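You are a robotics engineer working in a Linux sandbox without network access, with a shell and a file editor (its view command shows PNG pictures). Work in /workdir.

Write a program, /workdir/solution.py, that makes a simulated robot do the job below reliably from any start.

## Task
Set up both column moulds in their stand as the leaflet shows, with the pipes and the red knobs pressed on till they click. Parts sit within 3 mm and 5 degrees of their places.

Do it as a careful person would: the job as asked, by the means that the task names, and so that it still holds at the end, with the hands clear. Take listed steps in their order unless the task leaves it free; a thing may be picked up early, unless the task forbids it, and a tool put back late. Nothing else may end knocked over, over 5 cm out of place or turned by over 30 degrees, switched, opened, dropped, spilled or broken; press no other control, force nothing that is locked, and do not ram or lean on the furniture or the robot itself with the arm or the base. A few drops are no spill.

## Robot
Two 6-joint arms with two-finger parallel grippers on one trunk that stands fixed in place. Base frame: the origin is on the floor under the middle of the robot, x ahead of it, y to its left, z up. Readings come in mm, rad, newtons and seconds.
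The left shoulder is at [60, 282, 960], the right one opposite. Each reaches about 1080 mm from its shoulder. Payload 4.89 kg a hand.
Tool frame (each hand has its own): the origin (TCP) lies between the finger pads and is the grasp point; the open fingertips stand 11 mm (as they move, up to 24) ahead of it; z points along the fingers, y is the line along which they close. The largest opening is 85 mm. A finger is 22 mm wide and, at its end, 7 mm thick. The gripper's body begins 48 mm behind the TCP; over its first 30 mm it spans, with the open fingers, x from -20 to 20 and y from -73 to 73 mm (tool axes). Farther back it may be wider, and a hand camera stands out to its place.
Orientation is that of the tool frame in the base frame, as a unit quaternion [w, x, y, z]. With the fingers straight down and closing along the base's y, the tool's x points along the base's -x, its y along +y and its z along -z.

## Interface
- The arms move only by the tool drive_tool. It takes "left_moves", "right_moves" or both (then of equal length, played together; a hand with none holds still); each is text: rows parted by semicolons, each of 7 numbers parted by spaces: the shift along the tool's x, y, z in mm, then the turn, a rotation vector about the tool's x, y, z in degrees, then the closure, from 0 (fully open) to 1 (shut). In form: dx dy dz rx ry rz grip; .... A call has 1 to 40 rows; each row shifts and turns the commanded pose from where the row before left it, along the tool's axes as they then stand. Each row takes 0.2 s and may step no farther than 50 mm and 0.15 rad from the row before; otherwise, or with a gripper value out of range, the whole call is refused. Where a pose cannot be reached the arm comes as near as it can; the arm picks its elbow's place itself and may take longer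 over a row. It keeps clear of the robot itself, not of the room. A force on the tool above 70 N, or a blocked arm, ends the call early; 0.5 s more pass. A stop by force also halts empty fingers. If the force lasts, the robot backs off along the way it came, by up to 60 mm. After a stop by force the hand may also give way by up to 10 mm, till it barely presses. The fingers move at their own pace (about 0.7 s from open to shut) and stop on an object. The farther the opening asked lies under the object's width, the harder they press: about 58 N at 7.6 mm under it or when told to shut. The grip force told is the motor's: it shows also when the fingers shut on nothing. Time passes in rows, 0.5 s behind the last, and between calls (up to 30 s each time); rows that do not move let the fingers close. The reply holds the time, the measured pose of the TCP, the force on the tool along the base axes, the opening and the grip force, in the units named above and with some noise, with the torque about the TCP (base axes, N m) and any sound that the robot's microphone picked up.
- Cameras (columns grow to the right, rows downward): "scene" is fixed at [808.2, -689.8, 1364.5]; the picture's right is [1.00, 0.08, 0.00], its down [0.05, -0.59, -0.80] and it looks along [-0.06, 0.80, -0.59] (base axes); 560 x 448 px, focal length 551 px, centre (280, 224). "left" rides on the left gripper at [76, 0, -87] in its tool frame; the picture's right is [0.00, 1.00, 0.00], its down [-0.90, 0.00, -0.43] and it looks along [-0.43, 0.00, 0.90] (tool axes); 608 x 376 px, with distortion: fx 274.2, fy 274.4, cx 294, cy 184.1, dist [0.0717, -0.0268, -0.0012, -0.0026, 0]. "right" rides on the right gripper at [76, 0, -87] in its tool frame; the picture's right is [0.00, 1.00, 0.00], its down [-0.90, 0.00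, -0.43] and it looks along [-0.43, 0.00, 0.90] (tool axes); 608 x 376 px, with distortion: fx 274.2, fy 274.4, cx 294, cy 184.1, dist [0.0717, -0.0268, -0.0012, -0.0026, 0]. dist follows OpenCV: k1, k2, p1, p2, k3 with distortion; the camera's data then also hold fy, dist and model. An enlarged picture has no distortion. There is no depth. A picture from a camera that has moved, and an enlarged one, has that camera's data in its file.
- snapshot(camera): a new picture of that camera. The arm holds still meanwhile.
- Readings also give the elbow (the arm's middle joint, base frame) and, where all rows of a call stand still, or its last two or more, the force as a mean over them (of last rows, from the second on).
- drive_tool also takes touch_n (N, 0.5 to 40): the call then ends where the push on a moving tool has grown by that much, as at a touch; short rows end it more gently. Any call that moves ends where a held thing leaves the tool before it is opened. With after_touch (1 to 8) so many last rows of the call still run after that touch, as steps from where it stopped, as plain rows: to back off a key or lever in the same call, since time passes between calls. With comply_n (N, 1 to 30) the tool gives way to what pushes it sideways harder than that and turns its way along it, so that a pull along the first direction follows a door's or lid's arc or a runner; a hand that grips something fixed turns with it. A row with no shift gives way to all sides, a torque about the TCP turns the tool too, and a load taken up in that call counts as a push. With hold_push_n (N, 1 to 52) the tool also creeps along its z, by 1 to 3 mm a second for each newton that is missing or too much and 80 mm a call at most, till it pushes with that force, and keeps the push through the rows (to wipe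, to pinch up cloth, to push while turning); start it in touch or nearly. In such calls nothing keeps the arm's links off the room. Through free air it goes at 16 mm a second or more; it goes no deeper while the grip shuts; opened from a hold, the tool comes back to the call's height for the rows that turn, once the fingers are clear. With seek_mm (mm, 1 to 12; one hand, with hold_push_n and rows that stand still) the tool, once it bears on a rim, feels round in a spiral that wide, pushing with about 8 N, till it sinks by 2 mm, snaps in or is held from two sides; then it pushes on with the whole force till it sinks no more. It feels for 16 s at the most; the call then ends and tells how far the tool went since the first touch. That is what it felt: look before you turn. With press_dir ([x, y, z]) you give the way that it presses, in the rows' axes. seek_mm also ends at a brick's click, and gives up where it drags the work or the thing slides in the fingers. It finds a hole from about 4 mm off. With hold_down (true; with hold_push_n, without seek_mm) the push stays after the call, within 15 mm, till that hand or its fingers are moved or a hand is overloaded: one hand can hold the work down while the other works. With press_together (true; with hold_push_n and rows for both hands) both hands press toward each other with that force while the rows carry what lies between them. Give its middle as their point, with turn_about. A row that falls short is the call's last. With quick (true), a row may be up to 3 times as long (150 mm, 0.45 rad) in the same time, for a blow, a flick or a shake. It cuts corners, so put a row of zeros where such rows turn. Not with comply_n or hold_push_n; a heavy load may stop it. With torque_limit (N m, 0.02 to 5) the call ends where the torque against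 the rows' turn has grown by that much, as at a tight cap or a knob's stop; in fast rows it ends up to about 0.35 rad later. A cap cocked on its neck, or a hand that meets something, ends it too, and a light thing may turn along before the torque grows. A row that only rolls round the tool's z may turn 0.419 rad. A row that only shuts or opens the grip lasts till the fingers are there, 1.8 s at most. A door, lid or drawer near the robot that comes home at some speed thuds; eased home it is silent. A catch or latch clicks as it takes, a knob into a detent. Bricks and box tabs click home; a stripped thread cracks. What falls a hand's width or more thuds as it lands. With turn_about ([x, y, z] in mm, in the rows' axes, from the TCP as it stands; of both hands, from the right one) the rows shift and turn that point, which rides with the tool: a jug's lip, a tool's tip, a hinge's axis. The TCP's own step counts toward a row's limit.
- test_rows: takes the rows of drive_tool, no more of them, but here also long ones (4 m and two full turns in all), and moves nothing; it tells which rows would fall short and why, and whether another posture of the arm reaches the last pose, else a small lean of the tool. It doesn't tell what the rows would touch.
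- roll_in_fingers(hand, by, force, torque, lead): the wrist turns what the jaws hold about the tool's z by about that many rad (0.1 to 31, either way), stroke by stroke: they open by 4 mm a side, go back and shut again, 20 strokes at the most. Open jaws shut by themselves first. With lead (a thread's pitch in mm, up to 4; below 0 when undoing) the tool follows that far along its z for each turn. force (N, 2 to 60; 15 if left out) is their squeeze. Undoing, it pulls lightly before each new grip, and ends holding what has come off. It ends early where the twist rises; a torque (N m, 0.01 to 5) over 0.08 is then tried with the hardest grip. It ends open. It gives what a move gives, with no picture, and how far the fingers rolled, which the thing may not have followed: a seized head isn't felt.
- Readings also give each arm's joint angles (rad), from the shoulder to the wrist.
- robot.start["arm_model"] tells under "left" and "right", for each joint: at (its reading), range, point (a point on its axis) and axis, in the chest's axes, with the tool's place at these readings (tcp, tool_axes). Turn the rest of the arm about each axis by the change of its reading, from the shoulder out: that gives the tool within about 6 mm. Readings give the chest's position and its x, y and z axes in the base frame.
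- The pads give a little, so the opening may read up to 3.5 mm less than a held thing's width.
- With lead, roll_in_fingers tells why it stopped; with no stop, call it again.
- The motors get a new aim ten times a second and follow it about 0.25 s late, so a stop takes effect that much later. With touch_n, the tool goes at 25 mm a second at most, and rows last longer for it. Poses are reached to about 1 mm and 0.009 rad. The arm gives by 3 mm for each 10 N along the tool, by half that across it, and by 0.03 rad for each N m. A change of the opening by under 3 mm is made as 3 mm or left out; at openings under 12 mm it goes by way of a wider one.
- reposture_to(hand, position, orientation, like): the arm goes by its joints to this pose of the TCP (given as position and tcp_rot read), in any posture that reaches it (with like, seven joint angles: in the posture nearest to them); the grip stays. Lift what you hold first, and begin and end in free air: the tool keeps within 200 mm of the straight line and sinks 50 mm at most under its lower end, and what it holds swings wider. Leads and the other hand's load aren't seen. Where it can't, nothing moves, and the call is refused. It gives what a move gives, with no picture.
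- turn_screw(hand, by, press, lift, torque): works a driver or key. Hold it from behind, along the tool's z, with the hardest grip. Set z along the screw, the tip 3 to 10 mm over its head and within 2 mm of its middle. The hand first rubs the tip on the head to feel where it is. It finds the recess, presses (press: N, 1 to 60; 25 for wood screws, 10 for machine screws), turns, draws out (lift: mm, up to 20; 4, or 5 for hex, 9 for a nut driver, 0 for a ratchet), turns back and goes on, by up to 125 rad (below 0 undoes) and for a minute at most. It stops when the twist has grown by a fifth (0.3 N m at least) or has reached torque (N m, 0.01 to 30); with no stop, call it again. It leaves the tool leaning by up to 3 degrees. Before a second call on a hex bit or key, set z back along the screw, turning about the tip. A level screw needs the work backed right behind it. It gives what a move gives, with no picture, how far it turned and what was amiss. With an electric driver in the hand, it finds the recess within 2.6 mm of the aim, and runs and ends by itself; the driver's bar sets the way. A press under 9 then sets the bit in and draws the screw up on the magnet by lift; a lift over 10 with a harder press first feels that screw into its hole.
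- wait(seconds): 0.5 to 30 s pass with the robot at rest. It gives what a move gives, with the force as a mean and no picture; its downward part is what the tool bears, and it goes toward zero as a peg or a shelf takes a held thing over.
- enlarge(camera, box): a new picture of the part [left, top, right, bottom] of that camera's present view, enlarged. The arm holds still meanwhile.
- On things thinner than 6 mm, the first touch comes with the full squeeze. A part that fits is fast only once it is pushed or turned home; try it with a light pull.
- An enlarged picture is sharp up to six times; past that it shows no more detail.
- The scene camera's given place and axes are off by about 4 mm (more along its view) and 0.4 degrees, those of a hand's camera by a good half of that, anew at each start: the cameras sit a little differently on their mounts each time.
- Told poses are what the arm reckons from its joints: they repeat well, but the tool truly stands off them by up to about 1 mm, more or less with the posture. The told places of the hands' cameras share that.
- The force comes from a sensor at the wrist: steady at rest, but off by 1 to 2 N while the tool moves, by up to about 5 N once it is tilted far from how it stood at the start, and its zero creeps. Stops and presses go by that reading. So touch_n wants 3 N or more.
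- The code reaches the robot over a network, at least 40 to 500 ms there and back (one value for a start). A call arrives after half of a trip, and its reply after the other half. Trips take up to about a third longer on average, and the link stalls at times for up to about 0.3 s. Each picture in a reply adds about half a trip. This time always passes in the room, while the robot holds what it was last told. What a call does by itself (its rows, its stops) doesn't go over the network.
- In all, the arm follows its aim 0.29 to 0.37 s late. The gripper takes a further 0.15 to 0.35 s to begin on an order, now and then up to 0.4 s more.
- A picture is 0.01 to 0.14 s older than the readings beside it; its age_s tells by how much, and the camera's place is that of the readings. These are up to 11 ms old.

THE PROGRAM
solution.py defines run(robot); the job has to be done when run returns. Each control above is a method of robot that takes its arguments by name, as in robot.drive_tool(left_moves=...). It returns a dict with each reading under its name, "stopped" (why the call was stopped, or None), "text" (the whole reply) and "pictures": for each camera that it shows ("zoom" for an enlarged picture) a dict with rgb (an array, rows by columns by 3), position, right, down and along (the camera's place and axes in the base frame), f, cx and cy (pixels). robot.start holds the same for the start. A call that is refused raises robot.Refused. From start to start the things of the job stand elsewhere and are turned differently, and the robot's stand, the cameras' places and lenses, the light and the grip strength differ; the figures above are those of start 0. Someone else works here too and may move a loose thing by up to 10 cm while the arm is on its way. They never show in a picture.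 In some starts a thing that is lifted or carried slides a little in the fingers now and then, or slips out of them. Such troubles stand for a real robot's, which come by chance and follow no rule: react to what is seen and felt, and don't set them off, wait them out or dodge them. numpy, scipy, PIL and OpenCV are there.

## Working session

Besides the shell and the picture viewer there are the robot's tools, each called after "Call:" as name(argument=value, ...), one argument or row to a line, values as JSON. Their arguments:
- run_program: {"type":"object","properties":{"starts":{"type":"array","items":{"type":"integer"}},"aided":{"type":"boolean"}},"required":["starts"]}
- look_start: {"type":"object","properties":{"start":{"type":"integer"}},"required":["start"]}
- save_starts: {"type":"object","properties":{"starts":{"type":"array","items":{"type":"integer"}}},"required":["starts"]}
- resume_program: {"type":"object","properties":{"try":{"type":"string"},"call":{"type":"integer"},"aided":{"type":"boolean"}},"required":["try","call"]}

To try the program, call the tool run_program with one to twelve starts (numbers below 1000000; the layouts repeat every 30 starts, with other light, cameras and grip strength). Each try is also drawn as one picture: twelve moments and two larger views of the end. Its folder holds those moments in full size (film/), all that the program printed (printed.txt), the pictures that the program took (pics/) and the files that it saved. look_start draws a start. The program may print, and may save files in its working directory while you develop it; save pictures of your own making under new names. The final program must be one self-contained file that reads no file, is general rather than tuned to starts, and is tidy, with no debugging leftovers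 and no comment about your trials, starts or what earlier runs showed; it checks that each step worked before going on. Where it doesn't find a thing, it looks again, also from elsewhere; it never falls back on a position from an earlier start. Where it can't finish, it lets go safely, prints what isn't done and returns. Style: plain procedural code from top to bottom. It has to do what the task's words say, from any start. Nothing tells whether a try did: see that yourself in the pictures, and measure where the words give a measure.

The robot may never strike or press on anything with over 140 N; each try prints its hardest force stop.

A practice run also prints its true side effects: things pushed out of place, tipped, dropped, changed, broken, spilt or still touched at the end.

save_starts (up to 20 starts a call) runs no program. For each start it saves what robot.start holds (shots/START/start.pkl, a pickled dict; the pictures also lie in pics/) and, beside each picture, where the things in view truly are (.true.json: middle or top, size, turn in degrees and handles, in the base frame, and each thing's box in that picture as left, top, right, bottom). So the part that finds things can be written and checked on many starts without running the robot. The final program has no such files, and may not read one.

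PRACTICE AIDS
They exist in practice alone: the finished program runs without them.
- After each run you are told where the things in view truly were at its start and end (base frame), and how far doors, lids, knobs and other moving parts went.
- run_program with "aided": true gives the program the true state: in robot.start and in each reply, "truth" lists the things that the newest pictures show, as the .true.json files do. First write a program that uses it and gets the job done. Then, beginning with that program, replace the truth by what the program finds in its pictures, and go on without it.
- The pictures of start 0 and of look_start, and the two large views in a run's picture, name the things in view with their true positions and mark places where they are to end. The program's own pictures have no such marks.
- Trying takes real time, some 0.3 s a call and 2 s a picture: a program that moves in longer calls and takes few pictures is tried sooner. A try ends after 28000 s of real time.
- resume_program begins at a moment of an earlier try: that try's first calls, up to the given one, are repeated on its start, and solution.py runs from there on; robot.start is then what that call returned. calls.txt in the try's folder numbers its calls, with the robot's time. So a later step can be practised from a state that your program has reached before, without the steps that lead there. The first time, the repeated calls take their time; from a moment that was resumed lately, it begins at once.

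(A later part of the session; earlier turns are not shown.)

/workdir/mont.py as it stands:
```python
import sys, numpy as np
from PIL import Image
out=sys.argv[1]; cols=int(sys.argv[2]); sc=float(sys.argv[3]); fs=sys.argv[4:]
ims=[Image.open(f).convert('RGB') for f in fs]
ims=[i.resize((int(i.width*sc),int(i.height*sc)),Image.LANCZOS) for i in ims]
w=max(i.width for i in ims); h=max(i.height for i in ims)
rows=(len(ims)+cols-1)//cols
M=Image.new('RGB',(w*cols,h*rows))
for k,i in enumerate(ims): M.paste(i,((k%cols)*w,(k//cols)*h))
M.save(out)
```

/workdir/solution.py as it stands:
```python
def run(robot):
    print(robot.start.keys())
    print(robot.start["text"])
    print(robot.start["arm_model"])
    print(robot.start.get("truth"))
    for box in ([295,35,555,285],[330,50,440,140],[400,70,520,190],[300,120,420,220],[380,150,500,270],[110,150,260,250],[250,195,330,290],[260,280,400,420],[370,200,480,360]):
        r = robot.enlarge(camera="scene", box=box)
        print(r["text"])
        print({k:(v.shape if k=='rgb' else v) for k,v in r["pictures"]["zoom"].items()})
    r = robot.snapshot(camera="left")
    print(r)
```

View /workdir/tmp/a.png

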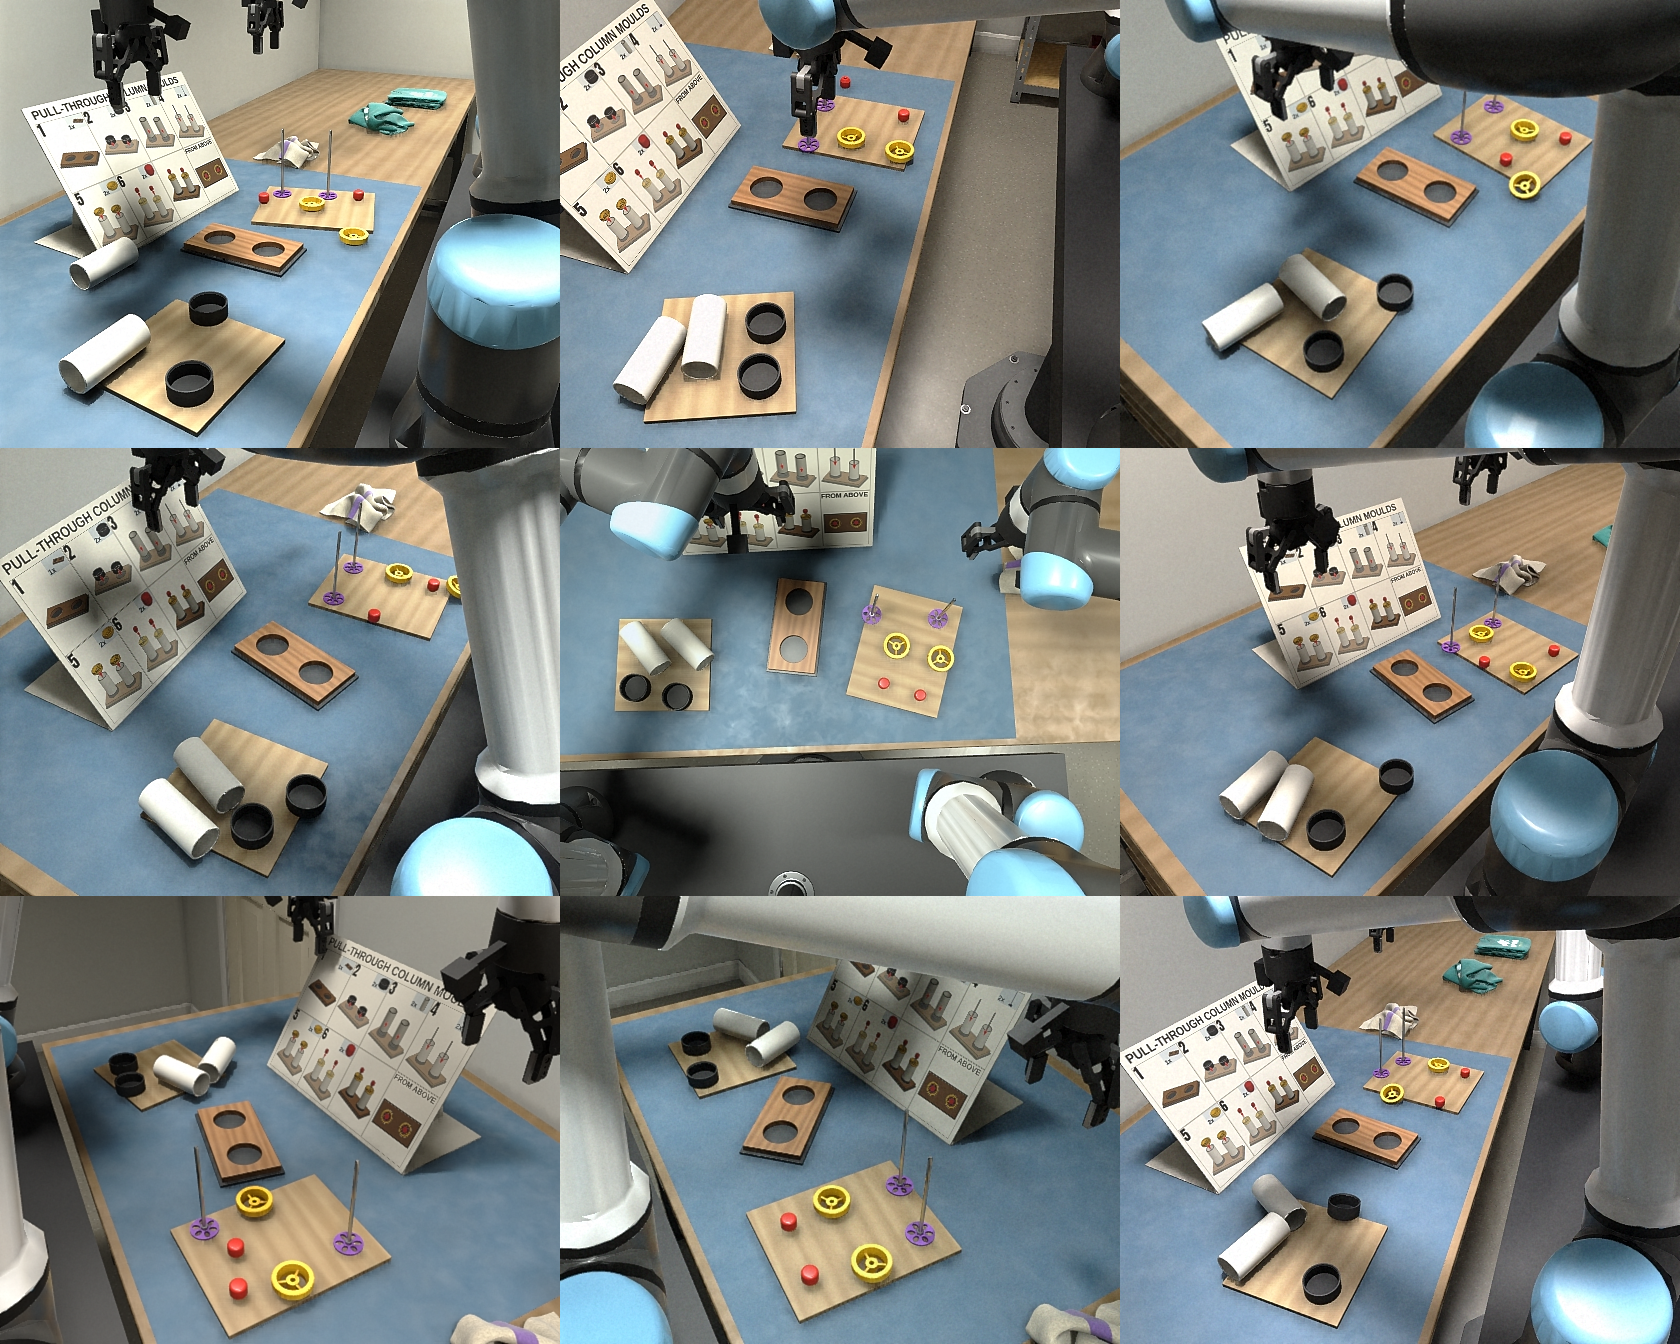

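View /workdir/tmp/b.png

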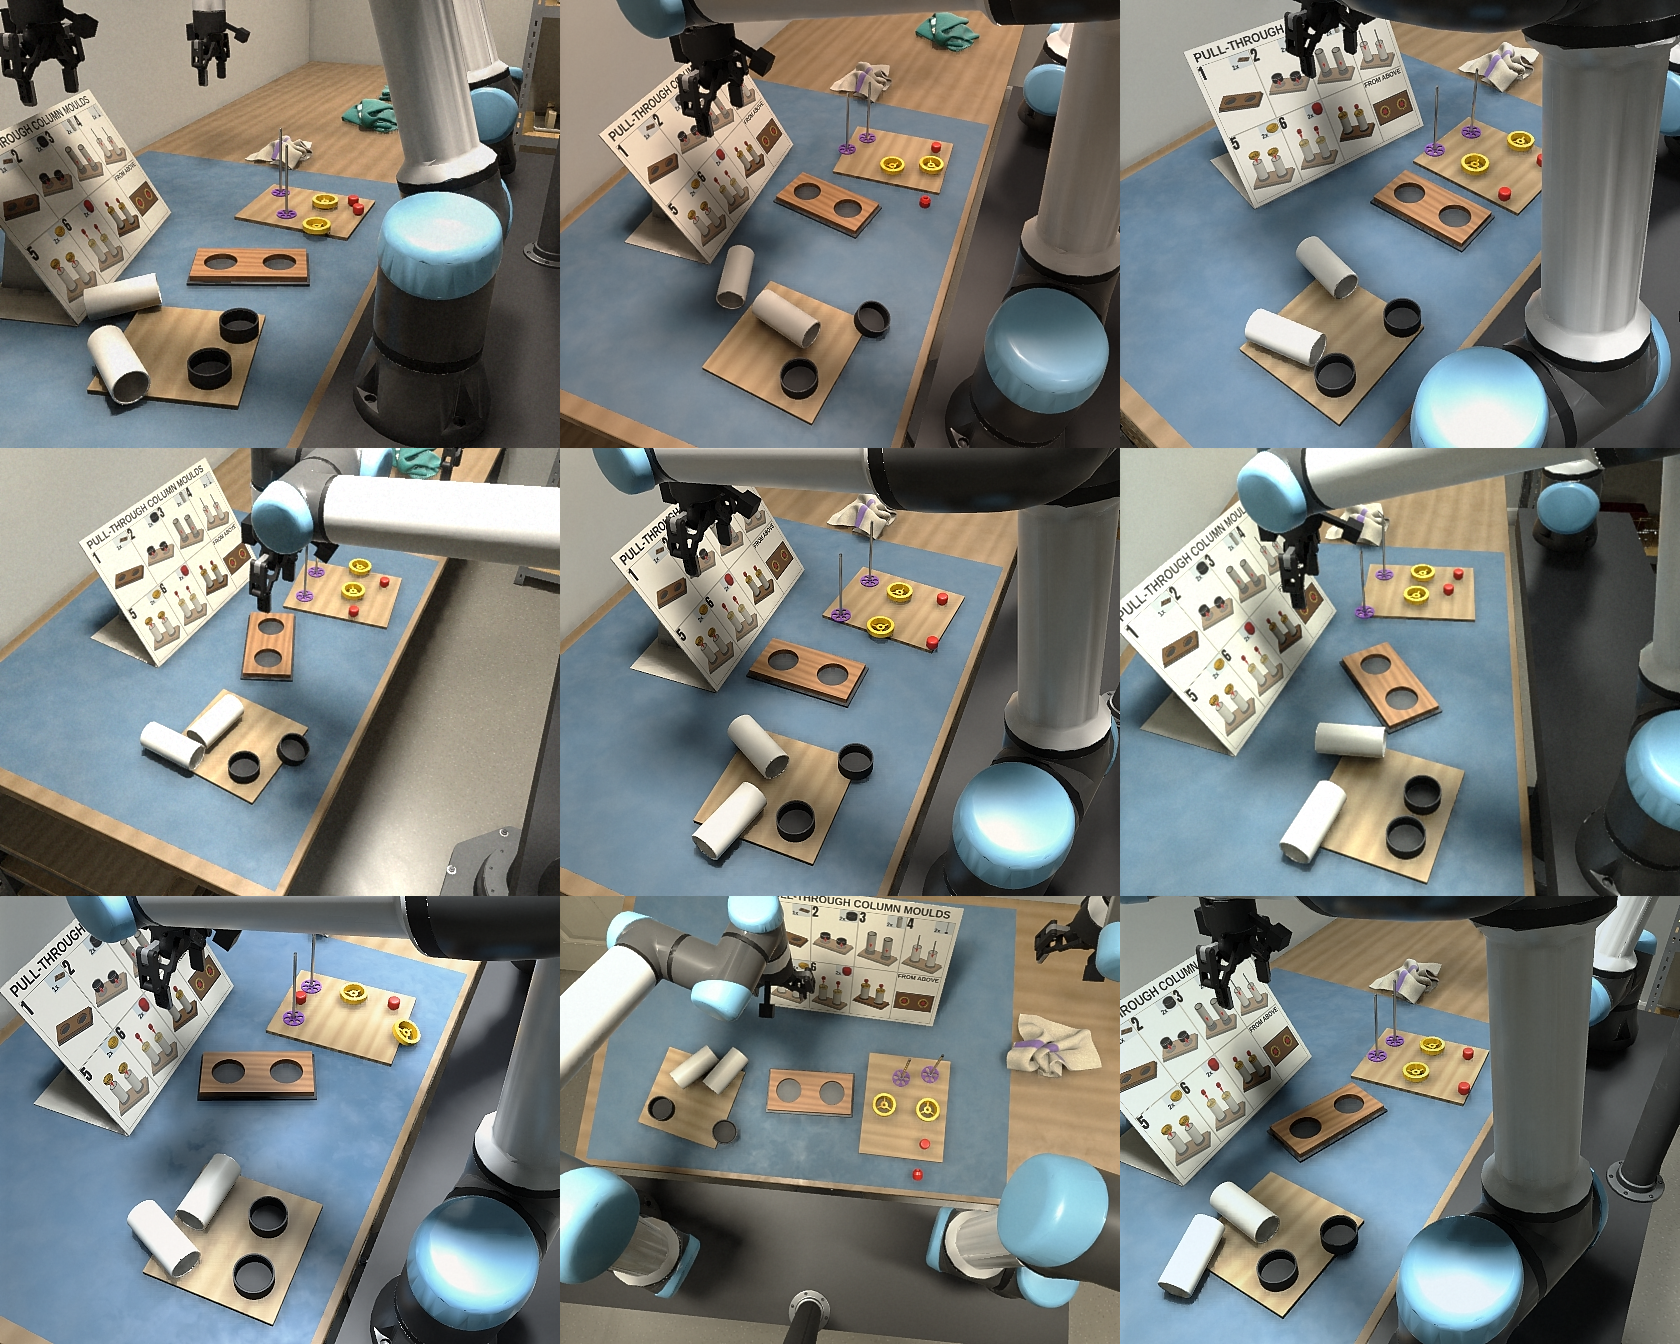

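```bash
cd /workdir; cat > summ.py <<'EOF'
import json,pickle,numpy as np
sz={}
for s in range(20):
    st=pickle.load(open(f'shots/{s}/start.pkl','rb'))
    T={}
    for c in ['scene','left','right']:
        for t in json.load(open(f'shots/{s}/pics/000_{c}.true.json'))['things']:
            T[(t['name'],tuple(t.get('centre',t.get('top',[0]))))]=t
    print('start',s,'cam',st['pictures']['scene']['position'],'L',st['left_position'],'R',st['right_position'])
    o={}
    for k,t in sorted(T.items()):
        if 'yaw' not in t:
            if s==1: print('   other',t)
            continue
        o.setdefault(t['name'],[]).append(f"{[int(x) for x in t['centre']]} y{t['yaw']:.0f}".replace(', ',',')+(f" t{t['tilt']}" if t['tilt'] else ''))
    print('   ', ' | '.join((k.split()[-1] if 'board' not in k else k)+': '+', '.join(v) for k,v in o.items()))
    for t in T.values():
        if 'size' in t and t['size']!=sz.setdefault(t['name'],t['size']): print('    size',t['name'],t['size'])
EOF
python3 summ.py
```

```text
start 0 cam [ 808.2 -689.8 1364.5] L [628.7, 284.7, 997.9] R [592.1, -259.2, 1010.2]
    leaflet: [981,239,873] y-51 | pipe: [575,203,774] y13 t90, [646,248,774] y-5 t91 | stand: [763,99,750] y98 | cup: [460,215,761] y-41, [514,143,761] y138 | lid: [787,-196,758] y45, [826,-89,758] y-48 | pipe board: [534,220,744] y-41 | knob: [880,-240,760] y135, [913,-80,760] y70 | rod: [952,-22,826] y161, [1002,-118,826] y-45 | rod board: [905,-141,744] y-45
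start 1 cam [  82.7  839.3 1227.8] L [605.8, 161.3, 1047.6] R [616.1, -339.5, 1057.6]
   other {'name': 'face cloth', 'centre': [611.0, -507.0, 760.0], 'corners': [[589.0, -650.0, 743.0], [674.0, -612.0, 758.0], [708.0, -446.0, 745.0], [564.0, -420.0, 743.0]], 'top_z': 798.0, 'own_corners': [[631.0, -433.0, 745.0], [555.0, -496.0, 743.0], [589.0, -650.0, 743.0], [708.0, -446.0, 745.0]], 'lies_open': 0.35, 'box': [57, 53, 238, 170]}
    leaflet: [758,-27,873] y-97 | pipe: [505,410,774] y170 t90, [672,211,765] y172 t90 | stand: [493,41,750] y-3 | cup: [384,407,761] y-98, [443,257,761] y73 | lid: [317,-84,749] y-10, [439,-181,758] y17 | pipe board: [428,349,744] y-98 | knob: [360,-268,760] y103, [547,-168,760] y78 | rod: [429,-259,826] y44, [528,-228,826] y-77 | rod board: [434,-197,744] y-77
start 2 cam [ 331.9  780.4 1477. ] L [546.1, 124.6, 1004.0] R [707.9, -353.9, 1029.3]
    leaflet: [910,70,873] y-93 | pipe: [644,378,774] y17 t90, [698,431,774] y176 t90 | stand: [625,48,750] y-2 | cup: [550,410,761] y-70, [572,327,761] y-58 | lid: [463,-118,758] y-151, [565,-135,758] y-92 | pipe board: [617,379,744] y-70 | knob: [479,-236,760] y88, [633,-342,751] y-113 t180 | rod: [644,-102,826] y166, [652,-242,826] y-92 | rod board: [568,-187,744] y-92
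start 3 cam [-1.0000e+00  6.8580e+02  1.5389e+03] L [576.9, 210.3, 1012.8] R [656.4, -405.9, 1075.9]
    leaflet: [758,-25,873] y-94 | pipe: [470,332,774] y-97 t90, [510,436,774] y-7 t90 | stand: [509,31,750] y7 | cup: [372,251,761] y12, [383,397,761] y-82 | lid: [349,-89,755] y174 t19, [436,-222,758] y12 | pipe board: [441,353,744] y-82 | knob: [360,-251,760] y88, [414,-123,760] y-133 | rod: [525,-131,826] y-168, [533,-257,826] y-92 | rod board: [450,-202,744] y-92
start 4 cam [  87.1  682.  1452.5] L [644.7, 50.1, 1003.1] R [522.2, -443.6, 1041.5]
    leaflet: [718,90,873] y-88 | pipe: [413,381,774] y78 t90, [420,304,774] y69 t90 | stand: [443,14,750] y-13 | cup: [286,257,761] y-86, [326,336,761] y-86 | lid: [260,-349,755] y5 t18, [383,-328,758] y-27 | pipe board: [381,288,744] y-86 | knob: [306,-324,760] y95, [370,-168,760] y92 | rod: [466,-189,826] y76, [479,-310,826] y-85 | rod board: [390,-265,744] y-85
start 5 cam [ 222.  -100.6 1769.8] L [559.1, 24.8, 1050.7] R [512.3, -381.8, 1002.3]
    leaflet: [723,19,873] y-89 | pipe: [411,297,774] y-54 t90, [416,209,774] y134 t90 | stand: [453,-20,750] y172 | cup: [308,234,761] y0, [330,322,761] y-92 | lid: [369,-324,758] y148, [400,-232,758] y84 | pipe board: [380,268,744] y-92 | knob: [293,-276,760] y73, [321,-201,760] y-158 | rod: [459,-326,826] y-107, [472,-183,826] y-101 | rod board: [392,-252,744] y-107
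start 6 cam [ -48.4  763.2 1424.5] L [559.5, 341.1, 1053.3] R [549.5, -111.0, 1070.9]
    leaflet: [740,91,873] y-95 | pipe: [428,509,774] y30 t90, [492,522,774] y-169 t90 | stand: [488,125,750] y172 | cup: [345,348,761] y-61, [351,496,761] y-80 | lid: [346,-40,758] y163, [496,-98,758] y172 | pipe board: [411,454,744] y-80 | knob: [338,-153,760] y85, [426,-13,760] y-68 | rod: [511,-167,826] y-95, [522,-18,826] y-177 | rod board: [430,-108,744] y-95
start 7 cam [ 145.6 -633.5 1368.5] L [711.5, 354.4, 983.0] R [606.2, -257.7, 1062.5]
    leaflet: [718,125,873] y-84 | pipe: [409,318,774] y24 t90, [495,345,774] y140 t90 | stand: [436,105,750] y-99 | cup: [312,349,761] y91, [320,434,761] y-76 | lid: [379,-214,758] y-170, [395,-59,758] y-114 | pipe board: [384,396,744] y-76 | knob: [310,-196,760] y93, [334,-131,760] y-8 | rod: [310,-70,826] y146, [483,-187,826] y-87 | rod board: [395,-139,744] y-87
start 8 cam [ 123.3 -707.2 1428.6] L [600.9, 124.3, 1058.5] R [596.3, -358.2, 1010.6]
    leaflet: [692,76,873] y-80 | pipe: [444,329,774] y33 t90, [476,236,774] y-63 t90 | stand: [423,42,750] y-133 | cup: [323,218,761] y167, [345,328,761] y-90 | lid: [388,-301,758] y117, [391,-178,758] y-92 | pipe board: [398,277,744] y-89 | knob: [305,-279,760] y88, [318,-184,760] y-166 | rod: [478,-284,826] y-92, [503,-191,826] y27 | rod board: [395,-230,744] y-92
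start 9 cam [ 156.9  730.1 1410.3] L [553.7, 87.9, 1034.2] R [625.2, -502.4, 1004.1]
    leaflet: [759,8,873] y-96 | pipe: [537,327,774] y-15 t90, [550,230,774] y57 t90 | stand: [487,-19,750] y171 | cup: [408,347,761] y-91, [443,192,761] y-49 t21 | lid: [417,-341,758] y-129, [485,-180,755] y83 t20 | pipe board: [459,294,744] y-91 | knob: [343,-327,760] y84, [369,-182,760] y-175 | rod: [515,-344,826] y-96, [548,-267,826] y58 | rod board: [436,-284,744] y-96
start 10 cam [  17.6  961.1 1266.6] L [670.7, 256.7, 1064.2] R [680.7, -282.3, 982.6]
    leaflet: [711,201,873] y-78 | pipe: [440,468,774] y-127 t90, [531,327,771] y-58 t97 | stand: [401,135,750] y-159 | cup: [330,421,761] y-77, [335,320,761] y2 | lid: [337,-44,758] y40, [359,-168,758] y85 | pipe board: [392,382,744] y-77 | knob: [281,-152,760] y-113, [303,-193,760] y88 | rod: [420,-93,826] y132, [476,-200,826] y-92 | rod board: [393,-144,744] y-92
start 11 cam [ 161.7  767.1 1456.3] L [569.5, 208.7, 1049.8] R [488.0, -342.3, 1057.1]
    leaflet: [723,62,873] y-87 | pipe: [417,346,774] y-106 t90, [544,289,765] y19 t90 | stand: [473,26,750] y-11 | cup: [286,286,760] y161 t18, [354,431,761] y-96 | lid: [293,-174,758] y-42, [377,-139,758] y-87 | pipe board: [400,374,744] y-96 | knob: [277,-53,751] y4 t180, [299,-247,760] y93 | rod: [472,-238,826] y-87, [502,-174,826] y158 | rod board: [384,-190,744] y-87
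start 12 cam [ -32.8  647.8 1484.2] L [553.6, 86.1, 1041.0] R [593.0, -463.7, 996.9]
    leaflet: [718,-13,873] y-103 | pipe: [395,386,774] y-76 t90, [442,250,774] y-99 t90 | stand: [405,9,750] y-179 | cup: [287,245,761] y-78, [300,382,761] y-88 | lid: [372,-259,758] y68, [405,-137,758] y-50 | pipe board: [354,331,744] y-88 | knob: [305,-231,760] y89, [312,-96,760] y-98 | rod: [478,-234,826] y-91, [503,-135,826] y-46 | rod board: [393,-180,744] y-91
start 13 cam [ 308.8  978.3 1657.9] L [649.2, 240.9, 1052.0] R [500.2, -318.5, 1042.9]
    pipe: [733,329,774] y-11 t90, [777,413,774] y83 t90 | stand: [748,65,750] y112 | cup: [579,317,760] y108 t18, [641,392,761] y-96 | lid: [646,-186,758] y-38, [665,-287,758] y-135 | pipe board: [687,335,744] y-96 | knob: [589,-252,760] y97, [618,-113,760] y132 | rod: [748,-127,826] y-83, [761,-231,826] y-83 | rod board: [670,-190,744] y-83
start 14 cam [  97.5  795.7 1537.8] L [584.8, 154.2, 1035.8] R [677.0, -402.9, 988.8]
    leaflet: [709,-22,873] y-88 | pipe: [431,423,774] y-10 t90, [459,286,774] y62 t90 | stand: [470,71,750] y0 | cup: [302,245,761] y37, [344,382,761] y-88 | lid: [381,-92,758] y26, [383,-218,758] y49 | pipe board: [398,331,744] y-88 | knob: [269,-84,760] y-49, [289,-230,760] y85 | rod: [462,-244,826] y-95, [475,-106,826] y145 | rod board: [381,-185,744] y-95
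start 15 cam [ 322.7  815.3 1487.5] L [550.5, 104.3, 984.8] R [623.1, -422.4, 1077.7]
    leaflet: [710,41,873] y-103 | pipe: [470,237,774] y-88 t90, [498,391,774] y-16 t90 | stand: [428,76,750] y125 | cup: [346,323,761] y162, [364,397,761] y-104 | lid: [391,-286,758] y-88, [398,-196,758] y45 | pipe board: [402,334,744] y-104 | knob: [308,-288,760] y92, [328,-225,760] y-58 | rod: [481,-284,826] y-88, [506,-137,826] y-10 | rod board: [394,-234,744] y-88
start 16 cam [ 121.3  736.6 1539.9] L [532.0, 176.3, 1006.4] R [705.6, -270.7, 992.8]
    leaflet: [710,86,873] y-87 | pipe: [418,344,774] y178 t90, [440,440,774] y-111 t90 | stand: [468,80,750] y25 | cup: [300,433,761] y-87, [322,341,761] y100 | lid: [257,-130,757] y154 t25, [386,-193,758] y-87 | pipe board: [354,383,744] y-87 | knob: [303,-199,760] y93, [478,-136,760] y-68 | rod: [470,-84,826] y-87, [476,-188,826] y-87 | rod board: [388,-141,744] y-87
start 17 cam [ 135.   -47.4 1901.5] L [548.1, 117.7, 985.6] R [623.1, -412.5, 1078.2]
    leaflet: [708,-24,873] y-92 | pipe: [431,259,774] y-121 t90, [434,333,774] y-133 t90 | stand: [405,53,750] y92 | cup: [288,245,759] y81 t15, [329,401,761] y-104 | lid: [387,-229,758] y-91, [389,-125,758] y-91 | pipe board: [367,339,744] y-104 | knob: [232,-217,754] y50 t125, [304,-228,760] y89 | rod: [461,-162,826] y27, [477,-231,826] y-91 | rod board: [393,-178,744] y-91
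start 18 cam [ -23.7  712.2 1471.9] L [547.6, 118.6, 1041.2] R [483.3, -375.2, 1012.1]
    leaflet: [702,101,873] y-88 | pipe: [448,321,774] y-101 t90, [465,420,773] y45 t99 | stand: [466,53,750] y70 | cup: [298,283,761] y-67, [344,379,761] y-95 | lid: [375,-148,758] y-85, [385,-252,758] y-85 | pipe board: [391,322,744] y-95 | knob: [264,-142,760] y-74, [302,-259,760] y95 | rod: [475,-243,826] y-85, [482,-173,826] y-169 | rod board: [385,-199,744] y-85
start 19 cam [ -21.8  727.3 1436.6] L [554.6, 79.8, 994.4] R [571.3, -556.6, 1021.4]
    leaflet: [694,18,873] y-94 | pipe: [458,225,804] y97, [471,350,774] y-55 t90 | stand: [426,16,750] y13 | cup: [319,176,761] y-41, [342,316,761] y-83 | lid: [371,-348,756] y14 t23, [375,-136,756] y59 t23 | pipe board: [400,270,744] y-83 | knob: [301,-294,760] y90 | rod: [474,-294,826] y-90, [507,-149,826] y152 | rod board: [389,-242,744] y-90
```

```bash
cd /workdir; cat > lib0.py <<'EOF'
import numpy as np, time
from scipy.spatial.transform import Rotation as Rot
ST={}
def Rq(q): return Rot.from_quat([q[1],q[2],q[3],q[0]]).as_matrix()
def pose(h): return np.array(ST['r'][h+'_position'],float), Rq(ST['r'][h+'_tcp_rot'])
def down(yaw=0,tilt=0):
    return Rot.from_euler('z',yaw,degrees=True).as_matrix()@np.diag([-1.,1,-1])@Rot.from_euler('y',tilt,degrees=True).as_matrix()
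def rows(p0,R0,p1,R1,g,step=45,astep=0.14):
    rv=Rot.from_matrix(R0.T@R1).as_rotvec()
    n=int(max(1,np.ceil(np.linalg.norm(p1-p0)/step),np.ceil(np.linalg.norm(rv)/astep)))
    out=[];R=R0
    for i in range(n):
        d=R.T@(p1-p0)/n
        out.append(' '.join(f'{v:.3f}' for v in [*d,*np.degrees(rv/n),g]))
        R=R@Rot.from_rotvec(rv/n).as_matrix()
    return out
G={'left':0,'right':0}
def say(r,h):
    print('  ',h,'t',r['time'],'p',r[h+'_position'],'F',r[h+'_force'],'M',r[h+'_moment'],'open',r[h+'_opening'],r[h+'_finger_force'],'stop',r['stopped'],[l for l in r['text'].split('\n') if not l.startswith(('left_','right_','time','chest'))])
def move(robot,h,p,R=None,g=None,step=45,**kw):
    p0,R0=pose(h)
    if R is None: R=R0
    if g is not None: G[h]=g
    rs=rows(p0,R0,np.array(p,float),R,G[h],step)
    for i in range(0,len(rs),40):
        r=robot.drive_tool(**{h+'_moves':';'.join(rs[i:i+40])},**kw)
        ST['r']=r
        if r['stopped']: break
    say(r,h)
    return r
def grip(robot,h,g):
    G[h]=g
    r=robot.drive_tool(**{h+'_moves':f'0 0 0 0 0 0 {g}'}); ST['r']=r; say(r,h); return r
def zoom_at(robot,cam,P,rad):
    c=robot.snapshot(camera=cam)['pictures'][cam]
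    d=np.array(P)-c['position']; z=d@c['along']
    u=c['cx']+c['f']*(d@c['right'])/z; v=c['cy']+c['f']*(d@c['down'])/z; w=c['f']*rad/z
    H,W=c['rgb'].shape[:2]
    box=[int(max(0,u-w)),int(max(0,v-w)),int(min(W,u+w)),int(min(H,v+w))]
    r=robot.enlarge(camera=cam,box=box)
    print('   zoom',box,r['text'],{k:v for k,v in r['pictures']['zoom'].items() if k in('f','cx','cy')})
    return r
EOF
cat > exp.py <<'EOF'
def run(robot):
    ST['r']=robot.start
    t=time.time()
    r=move(robot,'left',[500,250,1050],down(0,25.5)); print(r['text'],r['pictures'].keys(),time.time()-t)
    r=move(robot,'left',[500,250,1050],down(0,25.5)); print(time.time()-t)
    r=move(robot,'right',[450,-230,1050],down(0,25.5)); print(time.time()-t)
    for i in range(3):
        r=robot.drive_tool(left_moves='0 0 0 0 0 0 0');say(r,'left'); print(r['left_tcp_rot'],r['pictures'].keys(),time.time()-t)
    for i in range(4):
        r=robot.drive_tool(left_moves='0.3 0 0 0 0 0 0');say(r,'left')
    r=robot.drive_tool(left_moves='0 0 0 0 0 0 0',right_moves='0 0 0 0 0 0 0');print(r['pictures'].keys())
    print(robot.test_rows(left_moves='0 0 0 0 60 0 0;0 0 900 0 0 0 0'))
    r=robot.snapshot(camera='scene');print(time.time()-t)
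    print(r['truth'])
    print([a for a in dir(robot) if not a.startswith('_')])
EOF
cat lib0.py exp.py > solution.py
```

```text
(no output)
```

Call:
run_program(
  starts=[19],
  aided=true,
)

```text
start 19: the program ran to its end; ended at 15 s after 13 calls; force stops 0; side effects: none; picture: runs/003_start19/film.png
truly, at the start (base frame, mm): column stand middle [426.0, 16.0, 750.0], turned 13.0 degrees; end cup middle [342.0, 316.0, 761.0], turned -83.0 degrees; pull rod middle [507.0, -149.0, 826.0], turned 152.0 degrees; guide lid middle [375.0, -136.0, 756.0], turned 59.0 degrees; end cup middle [319.0, 176.0, 761.0], turned -41.0 degrees; pull rod middle [474.0, -294.0, 826.0], turned -90.0 degrees; guide lid middle [371.0, -348.0, 756.0], turned 14.0 degrees; column pipe middle [471.0, 350.0, 774.0], turned -55.0 degrees; column pipe middle [458.0, 225.0, 804.0], turned 97.0 degrees; pull knob middle [301.0, -294.0, 760.0], turned 90.0 degrees; column mould leaflet middle [694.0, 18.0, 873.0], turned -94.0 degrees; face cloth middle [561.0, -557.0, 760.0], its own corners [[581.0, -483.0, 745.0], [505.0, -546.0, 743.0], [539.0, -700.0, 743.0], [658.0, -496.0, 745.0]], 35% lying open; pipe board middle [400.0, 270.0, 744.0], turned -83.0 degrees; rod board middle [389.0, -242.0, 744.0], turned -90.0 degrees
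truly, at the end (base frame, mm): column stand middle [426.0, 16.0, 750.0], turned 13.0 degrees; end cup middle [342.0, 316.0, 761.0], turned -83.0 degrees; pull rod middle [507.0, -149.0, 826.0], turned 152.0 degrees; guide lid middle [375.0, -136.0, 756.0], turned 59.0 degrees; end cup middle [319.0, 176.0, 761.0], turned -41.0 degrees; pull rod middle [474.0, -294.0, 826.0], turned -90.0 degrees; guide lid middle [371.0, -348.0, 756.0], turned 14.0 degrees; column pipe middle [471.0, 350.0, 774.0], turned -55.0 degrees; pull knob middle [238.0, -287.0, 752.0], turned 122.0 degrees; column pipe middle [458.0, 225.0, 804.0], turned 97.0 degrees; pull knob middle [301.0, -294.0, 760.0], turned 90.0 degrees; rod board middle [389.0, -242.0, 744.0], turned -90.0 degrees; pipe board middle [400.0, 270.0, 744.0], turned -83.0 degrees; column mould leaflet middle [694.0, 18.0, 873.0], turned -94.0 degrees
0, 'foot_top_z': [744.0, 804.0]}, {'name': 'column pipe', 'centre': [458.0, 225.0, 804.0], 'size': [50.0, 50.0, 110.0], 'yaw': 97.0, 'tilt': 0, 'foot_top_z': [749.0, 859.0]}, {'name': 'pull knob', 'centre': [301.0, -294.0, 760.0], 'size': [24.0, 24.0, 22.0], 'yaw': 90.0, 'tilt': 0, 'foot_top_z': [749.0, 771.0]}, {'name': 'rod board', 'centre': [389.0, -242.0, 744.0], 'size': [200.0, 250.0, 9.0], 'yaw': -90.0, 'tilt': 0, 'foot_top_z': [740.0, 749.0]}, {'name': 'pipe board', 'centre': [400.0, 270.0, 744.0], 'size': [200.0, 200.0, 9.0], 'yaw': -83.0, 'tilt': 0, 'foot_top_z': [740.0, 749.0]}, {'name': 'column mould leaflet', 'centre': [694.0, 18.0, 873.0], 'size': [420.0, 193.0, 265.0], 'yaw': -94.0, 'tilt': 0, 'foot_top_z': [740.0, 1005.0]}], 'pictures': {}}
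9.19715929031372
[{'name': 'column stand', 'centre': [426.0, 16.0, 750.0], 'size': [210.0, 110.0, 20.0], 'yaw': 13.0, 'tilt': 0, 'foot_top_z': [740.0, 760.0]}, {'name': 'end cup', 'centre': [342.0, 316.0, 761.0], 'size': [58.0, 58.0, 25.0], 'yaw': -83.0, 'tilt': 0, 'foot_top_z': [749.0, 774.0]}, {'name': 'pull rod', 'centre': [507.0, -149.0, 826.0], 'size': [42.0, 42.0, 155.0], 'yaw': 152.0, 'tilt': 0, 'foot_top_z': [749.0, 904.0]}, {'name': 'guide lid', 'centre': [375.0, -136.0, 756.0], 'size': [56.0, 56.0, 18.0], 'yaw': 59.0, 'tilt': 23, 'foot_top_z': [733.0, 779.0]}, {'name': 'end cup', 'centre': [319.0, 176.0, 761.0], 'size': [58.0, 58.0, 25.0], 'yaw': -41.0, 'tilt': 0, 'foot_top_z': [749.0, 774.0]}, {'name': 'pull rod', 'centre': [474.0, -294.0, 826.0], 'size': [42.0, 42.0, 155.0], 'yaw': -90.0, 'tilt': 0, 'foot_top_z': [749.0, 904.0]}, {'name': 'guide lid', 'centre': [371.0, -348.0, 756.0], 'size': [56.0, 56.0, 18.0], 'yaw': 14.0, 'tilt': 23, 'foot_top_z': [734.0, 778.0]}, {'name': 'column pipe', 'centre': [471.0, 350.0, 774.0], 'size': [50.0, 50.0, 110.0], 'yaw': -55.0, 'tilt': 90, 'foot_top_z': [744.0, 804.0]}, {'name': 'column pipe', 'centre': [458.0, 225.0, 804.0], 'size': [50.0, 50.0, 110.0], 'yaw': 97.0, 'tilt': 0, 'foot_top_z': [749.0, 859.0]}, {'name': 'rod board', 'centre': [389.0, -242.0, 744.0], 'size': [200.0, 250.0, 9.0], 'yaw': -90.0, 'tilt': 0, 'foot_top_z': [740.0, 749.0]}, {'name': 'pipe board', 'centre': [400.0, 270.0, 744.0], 'size': [200.0, 200.0, 9.0], 'yaw': -83.0, 'tilt': 0, 'foot_top_z': [740.0, 749.0]}, {'name': 'column mould leaflet', 'centre': [694.0, 18.0, 873.0], 'size': [420.0, 193.0, 265.0], 'yaw': -94.0, 'tilt': 0, 'foot_top_z': [740.0, 1005.0]}]
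['Refused', 'start']
```

```bash
cd /workdir; cut -c1-420 runs/003_start19/printed.txt; ls runs/003_start19/pics; cat runs/003_start19/calls.txt | cut -c1-200 | head -5; P=runs/003_start19/pics; python3 mont.py tmp/a.png 2 1.2 $P/001_left.png $P/003_right.png
```

```text
   left t 1.8 p [499.9, 249.7, 1049.8] F [-1.8, -0.2, 0.5] M [0.01, -0.3, -0.04] open 85.2 0.2 stop None ["left joints allow a turn about the tool's z of: [2.967, -2.967]"]
time: 1.8
left_position: [499.9, 249.7, 1049.8]
left_tcp_rot: [-0.219, 0.001, 0.976, -0.002]
left_force: [-1.8, -0.2, 0.5]
left_moment: [0.01, -0.3, -0.04]
left_opening: 85.2
left_finger_force: 0.2
left_joint angles: [0.065, 0.18, 0.0, 1.562, 1.302, 1.539, 0.056]
left_elbow: [134.9, 408.1, 1378.1]
right_position: [571.2, -557.0, 1021.2]
right_tcp_rot: [0.0, 0.0, 1.0, 0.0]
right_force: [-0.4, 0.0, 0.9]
right_moment: [0.03, -0.1, -0.01]
right_opening: 85.2
right_finger_force: 0.0
right_joint angles: [-0.518, 0.091, 0.0, 1.791, 1.881, 1.571, -0.518]
right_elbow: [97.2, -433.0, 1383.1]
left joints allow a turn about the tool's z of: [2.967, -2.967]
chest position: [0.1, -0.1, 960.0]
chest axes: [[1.0, 0.0, -0.0001], [0.0, 1.0, 0.0001], [0.0001, -0.0001, 1.0]] dict_keys([]) 0.9072248935699463
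   left t 2.9 p [500.1, 249.8, 1050.0] F [-1.8, -0.3, 0.5] M [0.01, -0.31, -0.04] open 85.2 0.1 stop None ["left joints allow a turn about the tool's z of: [2.967, -2.967]"]
1.441896915435791
   right t 5.4 p [449.3, -229.4, 1049.9] F [1.0, -0.6, 1.0] M [0.11, 0.03, -0.07] open 85.2 0.1 stop None ["right joints allow a turn about the tool's z of: [2.967, -3.142]"]
2.829857349395752
   left t 6.5 p [500.1, 249.7, 1050.0] F [-1.5, -0.1, 0.7] M [-0.02, -0.27, -0.03] open 85.2 0.1 stop None ["left joints allow a turn about the tool's z of: [2.967, -2.967]"]
[-0.22, 0.001, 0.976, 0.0] dict_keys([]) 3.5590195655822754
   left t 7.5 p [500.1, 249.7, 1050.0] F [-1.7, -0.1, 0.8] M [-0.03, -0.3, -0.02] open 85.2 0.0 stop None ["left joints allow a turn about the tool's z of: [2.967, -2.967]"]
[-0.22, 0.001, 0.976, 0.0] dict_keys([]) 4.165498733520508
   left t 8.6 p [500.1, 249.7, 1050.0] F [-1.8, 0.1, 0.7] M [-0.04, -0.31, -0.02] open 85.2 0.1 stop None ["left joints allow a turn about the tool's z of: [2.967, -2.967]"]
[-0.22, 0.001, 0.976, 0.0] dict_keys([]) 4.79882550239563
   left t 9.7 p [500.1, 249.7, 1050.0] F [-1.6, 0.0, 0.4] M [-0.03, -0.26, -0.02] open 85.2 0.0 stop None ["left joints allow a turn about the tool's z of: [2.967, -2.967]"]
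   left t 10.8 p [500.1, 249.7, 1050.0] F [-1.6, 0.0, 0.8] M [-0.03, -0.28, -0.03] open 85.2 0.1 stop None ["left joints allow a turn about the tool's z of: [2.967, -2.967]"]
   left t 11.9 p [500.1, 249.7, 1050.0] F [-1.6, -0.1, 0.6] M [-0.02, -0.27, -0.03] open 85.2 0.0 stop None ["left joints allow a turn about the tool's z of: [2.967, -2.967]"]
   left t 13.0 p [498.6, 250.4, 1050.9] F [-1.7, -0.4, 0.4] M [0.01, -0.28, -0.05] open 85.2 0.0 stop None ["left joints allow a turn about the tool's z of: [2.967, -2.967]"]
dict_keys([])
{'stopped': None, 'text': "left hand would fall short: row 2 (row 2: the arm would meet the robot's body; short by 534.0 mm and 0.0 rad; another posture of the arm reaches the last pose)", 'left hand would fall short': "row 2 (row 2: the arm would meet the robot's body; short by 534.0 mm and 0.0 rad; another posture of the arm reaches the last pose)", 'truth': [{'name': 'column stand', 'centre': [426.0, 16.0, 750.0],
9.19715929031372
[{'name': 'column stand', 'centre': [426.0, 16.0, 750.0], 'size': [210.0, 110.0, 20.0], 'yaw': 13.0, 'tilt': 0, 'foot_top_z': [740.0, 760.0]}, {'name': 'end cup', 'centre': [342.0, 316.0, 761.0], 'size': [58.0, 58.0, 25.0], 'yaw': -83.0, 'tilt': 0, 'foot_top_z': [749.0, 774.0]}, {'name': 'pull rod', 'centre': [507.0, -149.0, 826.0], 'size': [42.0, 42.0, 155.0], 'yaw': 152.0, 'tilt': 0, 'foot_top_z': [749.0, 904.0]}, 
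['Refused', 'start']
000_left.json
000_left.png
000_right.json
000_right.png
000_scene.json
000_scene.png
015_scene.json
015_scene.png
1 1.8 s drive_tool
2 2.9 s drive_tool
3 5.4 s drive_tool
4 6.5 s drive_tool
5 7.5 s drive_toolTraceback (most recent call last):
  File "/workdir/mont.py", line 4, in <module>
    ims=[Image.open(f).convert('RGB') for f in fs]
         ~~~~~~~~~~^^^
    fp = builtins.open(filename, "rb")
FileNotFoundError: [Errno 2] No such file or directory: 'runs/003_start19/pics/001_left.png'
```

View /workdir/tmp/a.png

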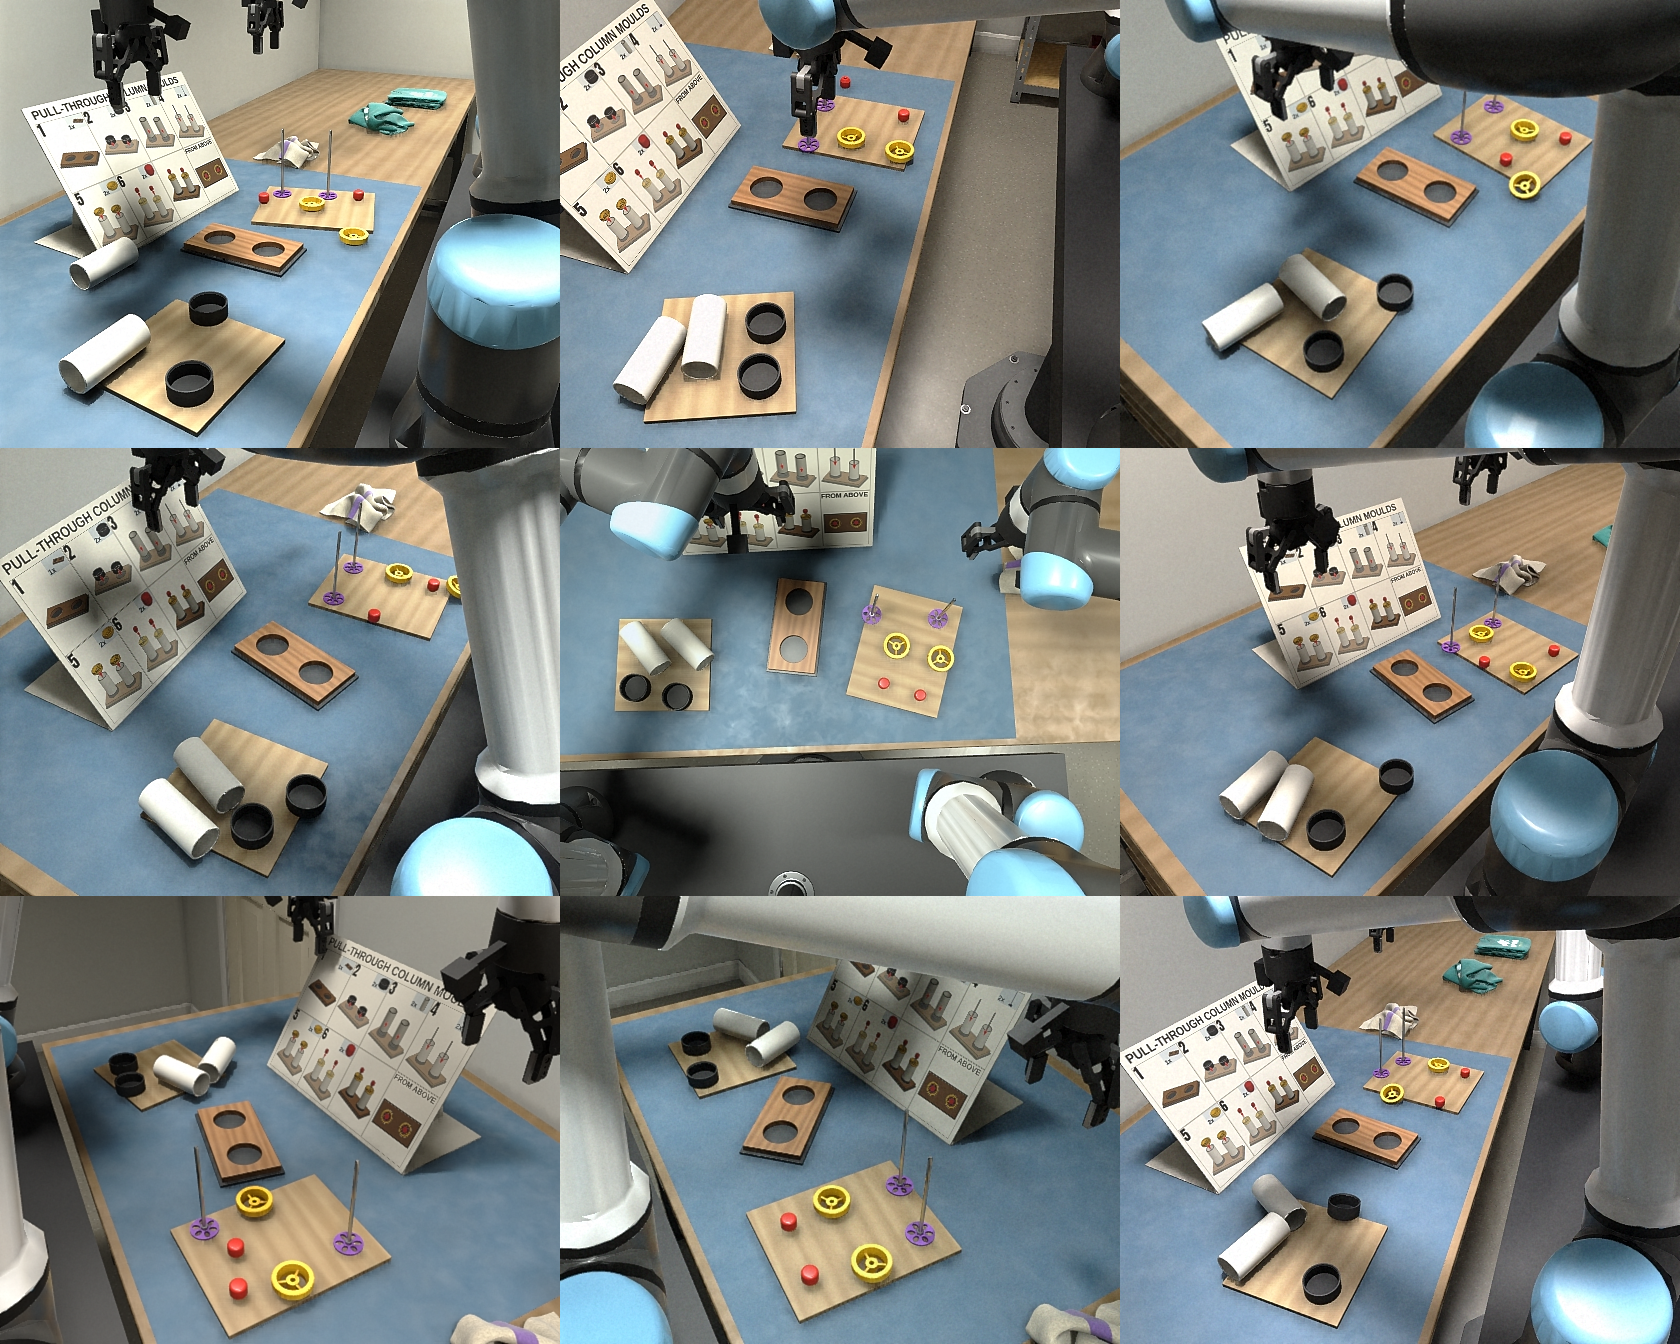

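```bash
cd /workdir; rm tmp/*.png; python3 - <<'EOF'
s=open('lib0.py').read()
s=s.replace('''def move(robot,h,p,R=None,g=None,step=45,**kw):
    p0,R0=pose(h)''','''CMD={}
def move(robot,h,p,R=None,g=None,step=45,still=0,**kw):
    p0,R0=CMD.get(h) or pose(h)''')
s=s.replace("    for i in range(0,len(rs),40):","    rs+=[f'0 0 0 0 0 0 {G[h]}']*still\n    for i in range(0,len(rs),40):")
s=s.replace('''    say(r,h)
    return r
def grip''','''    CMD[h]=pose(h) if (r['stopped'] or 'hold_push_n' in kw or 'comply_n' in kw) else (np.array(p,float),R)
    say(r,h)
    print('      err',np.round(pose(h)[0]-p,2),np.round(Rot.from_matrix(pose(h)[1]@R.T).as_rotvec(),4))
    return r
def grip''')
s=s.replace("('left_','right_','time','chest')","('left','right','time','chest')")
open('lib0.py','w').write(s)
EOF
cat > exp.py <<'EOF'
def run(robot):
    ST['r']=robot.start
    r=move(robot,'left',[400,280,1050],down(0,25.5))
    r=move(robot,'right',[380,-230,1050],down(0,25.5))
    robot.snapshot(camera='left');robot.snapshot(camera='right')
    rng=np.random.default_rng(0)
    for d in [50,20,10,5,5,3,3,2,2,1.5,1.5,1.1,1.1,0.5]:
        v=rng.normal(size=3); v*=d/np.linalg.norm(v)
        print(d);move(robot,'left',CMD['left'][0]+v,still=2)
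    for d in [(0,0,-10),(0,0,-10),(0,0,-3),(0,0,-3)]:
        print(d);move(robot,'left',CMD['left'][0]+d,still=2,step=0.6)
    move(robot,'right',[301,-294,830],down(0,0))
    zoom_at(robot,'right',[301,-294,760],25)
    zoom_at(robot,'right',[371,-348,756],40)
    move(robot,'right',[260,-287,830],down(0,0))
    zoom_at(robot,'right',[238,-287,752],25)
    move(robot,'left',[342,316,850],down(0,0))
    zoom_at(robot,'left',[342,316,761],40)
EOF
cat lib0.py exp.py > solution.py
```

```text
(no output)
```

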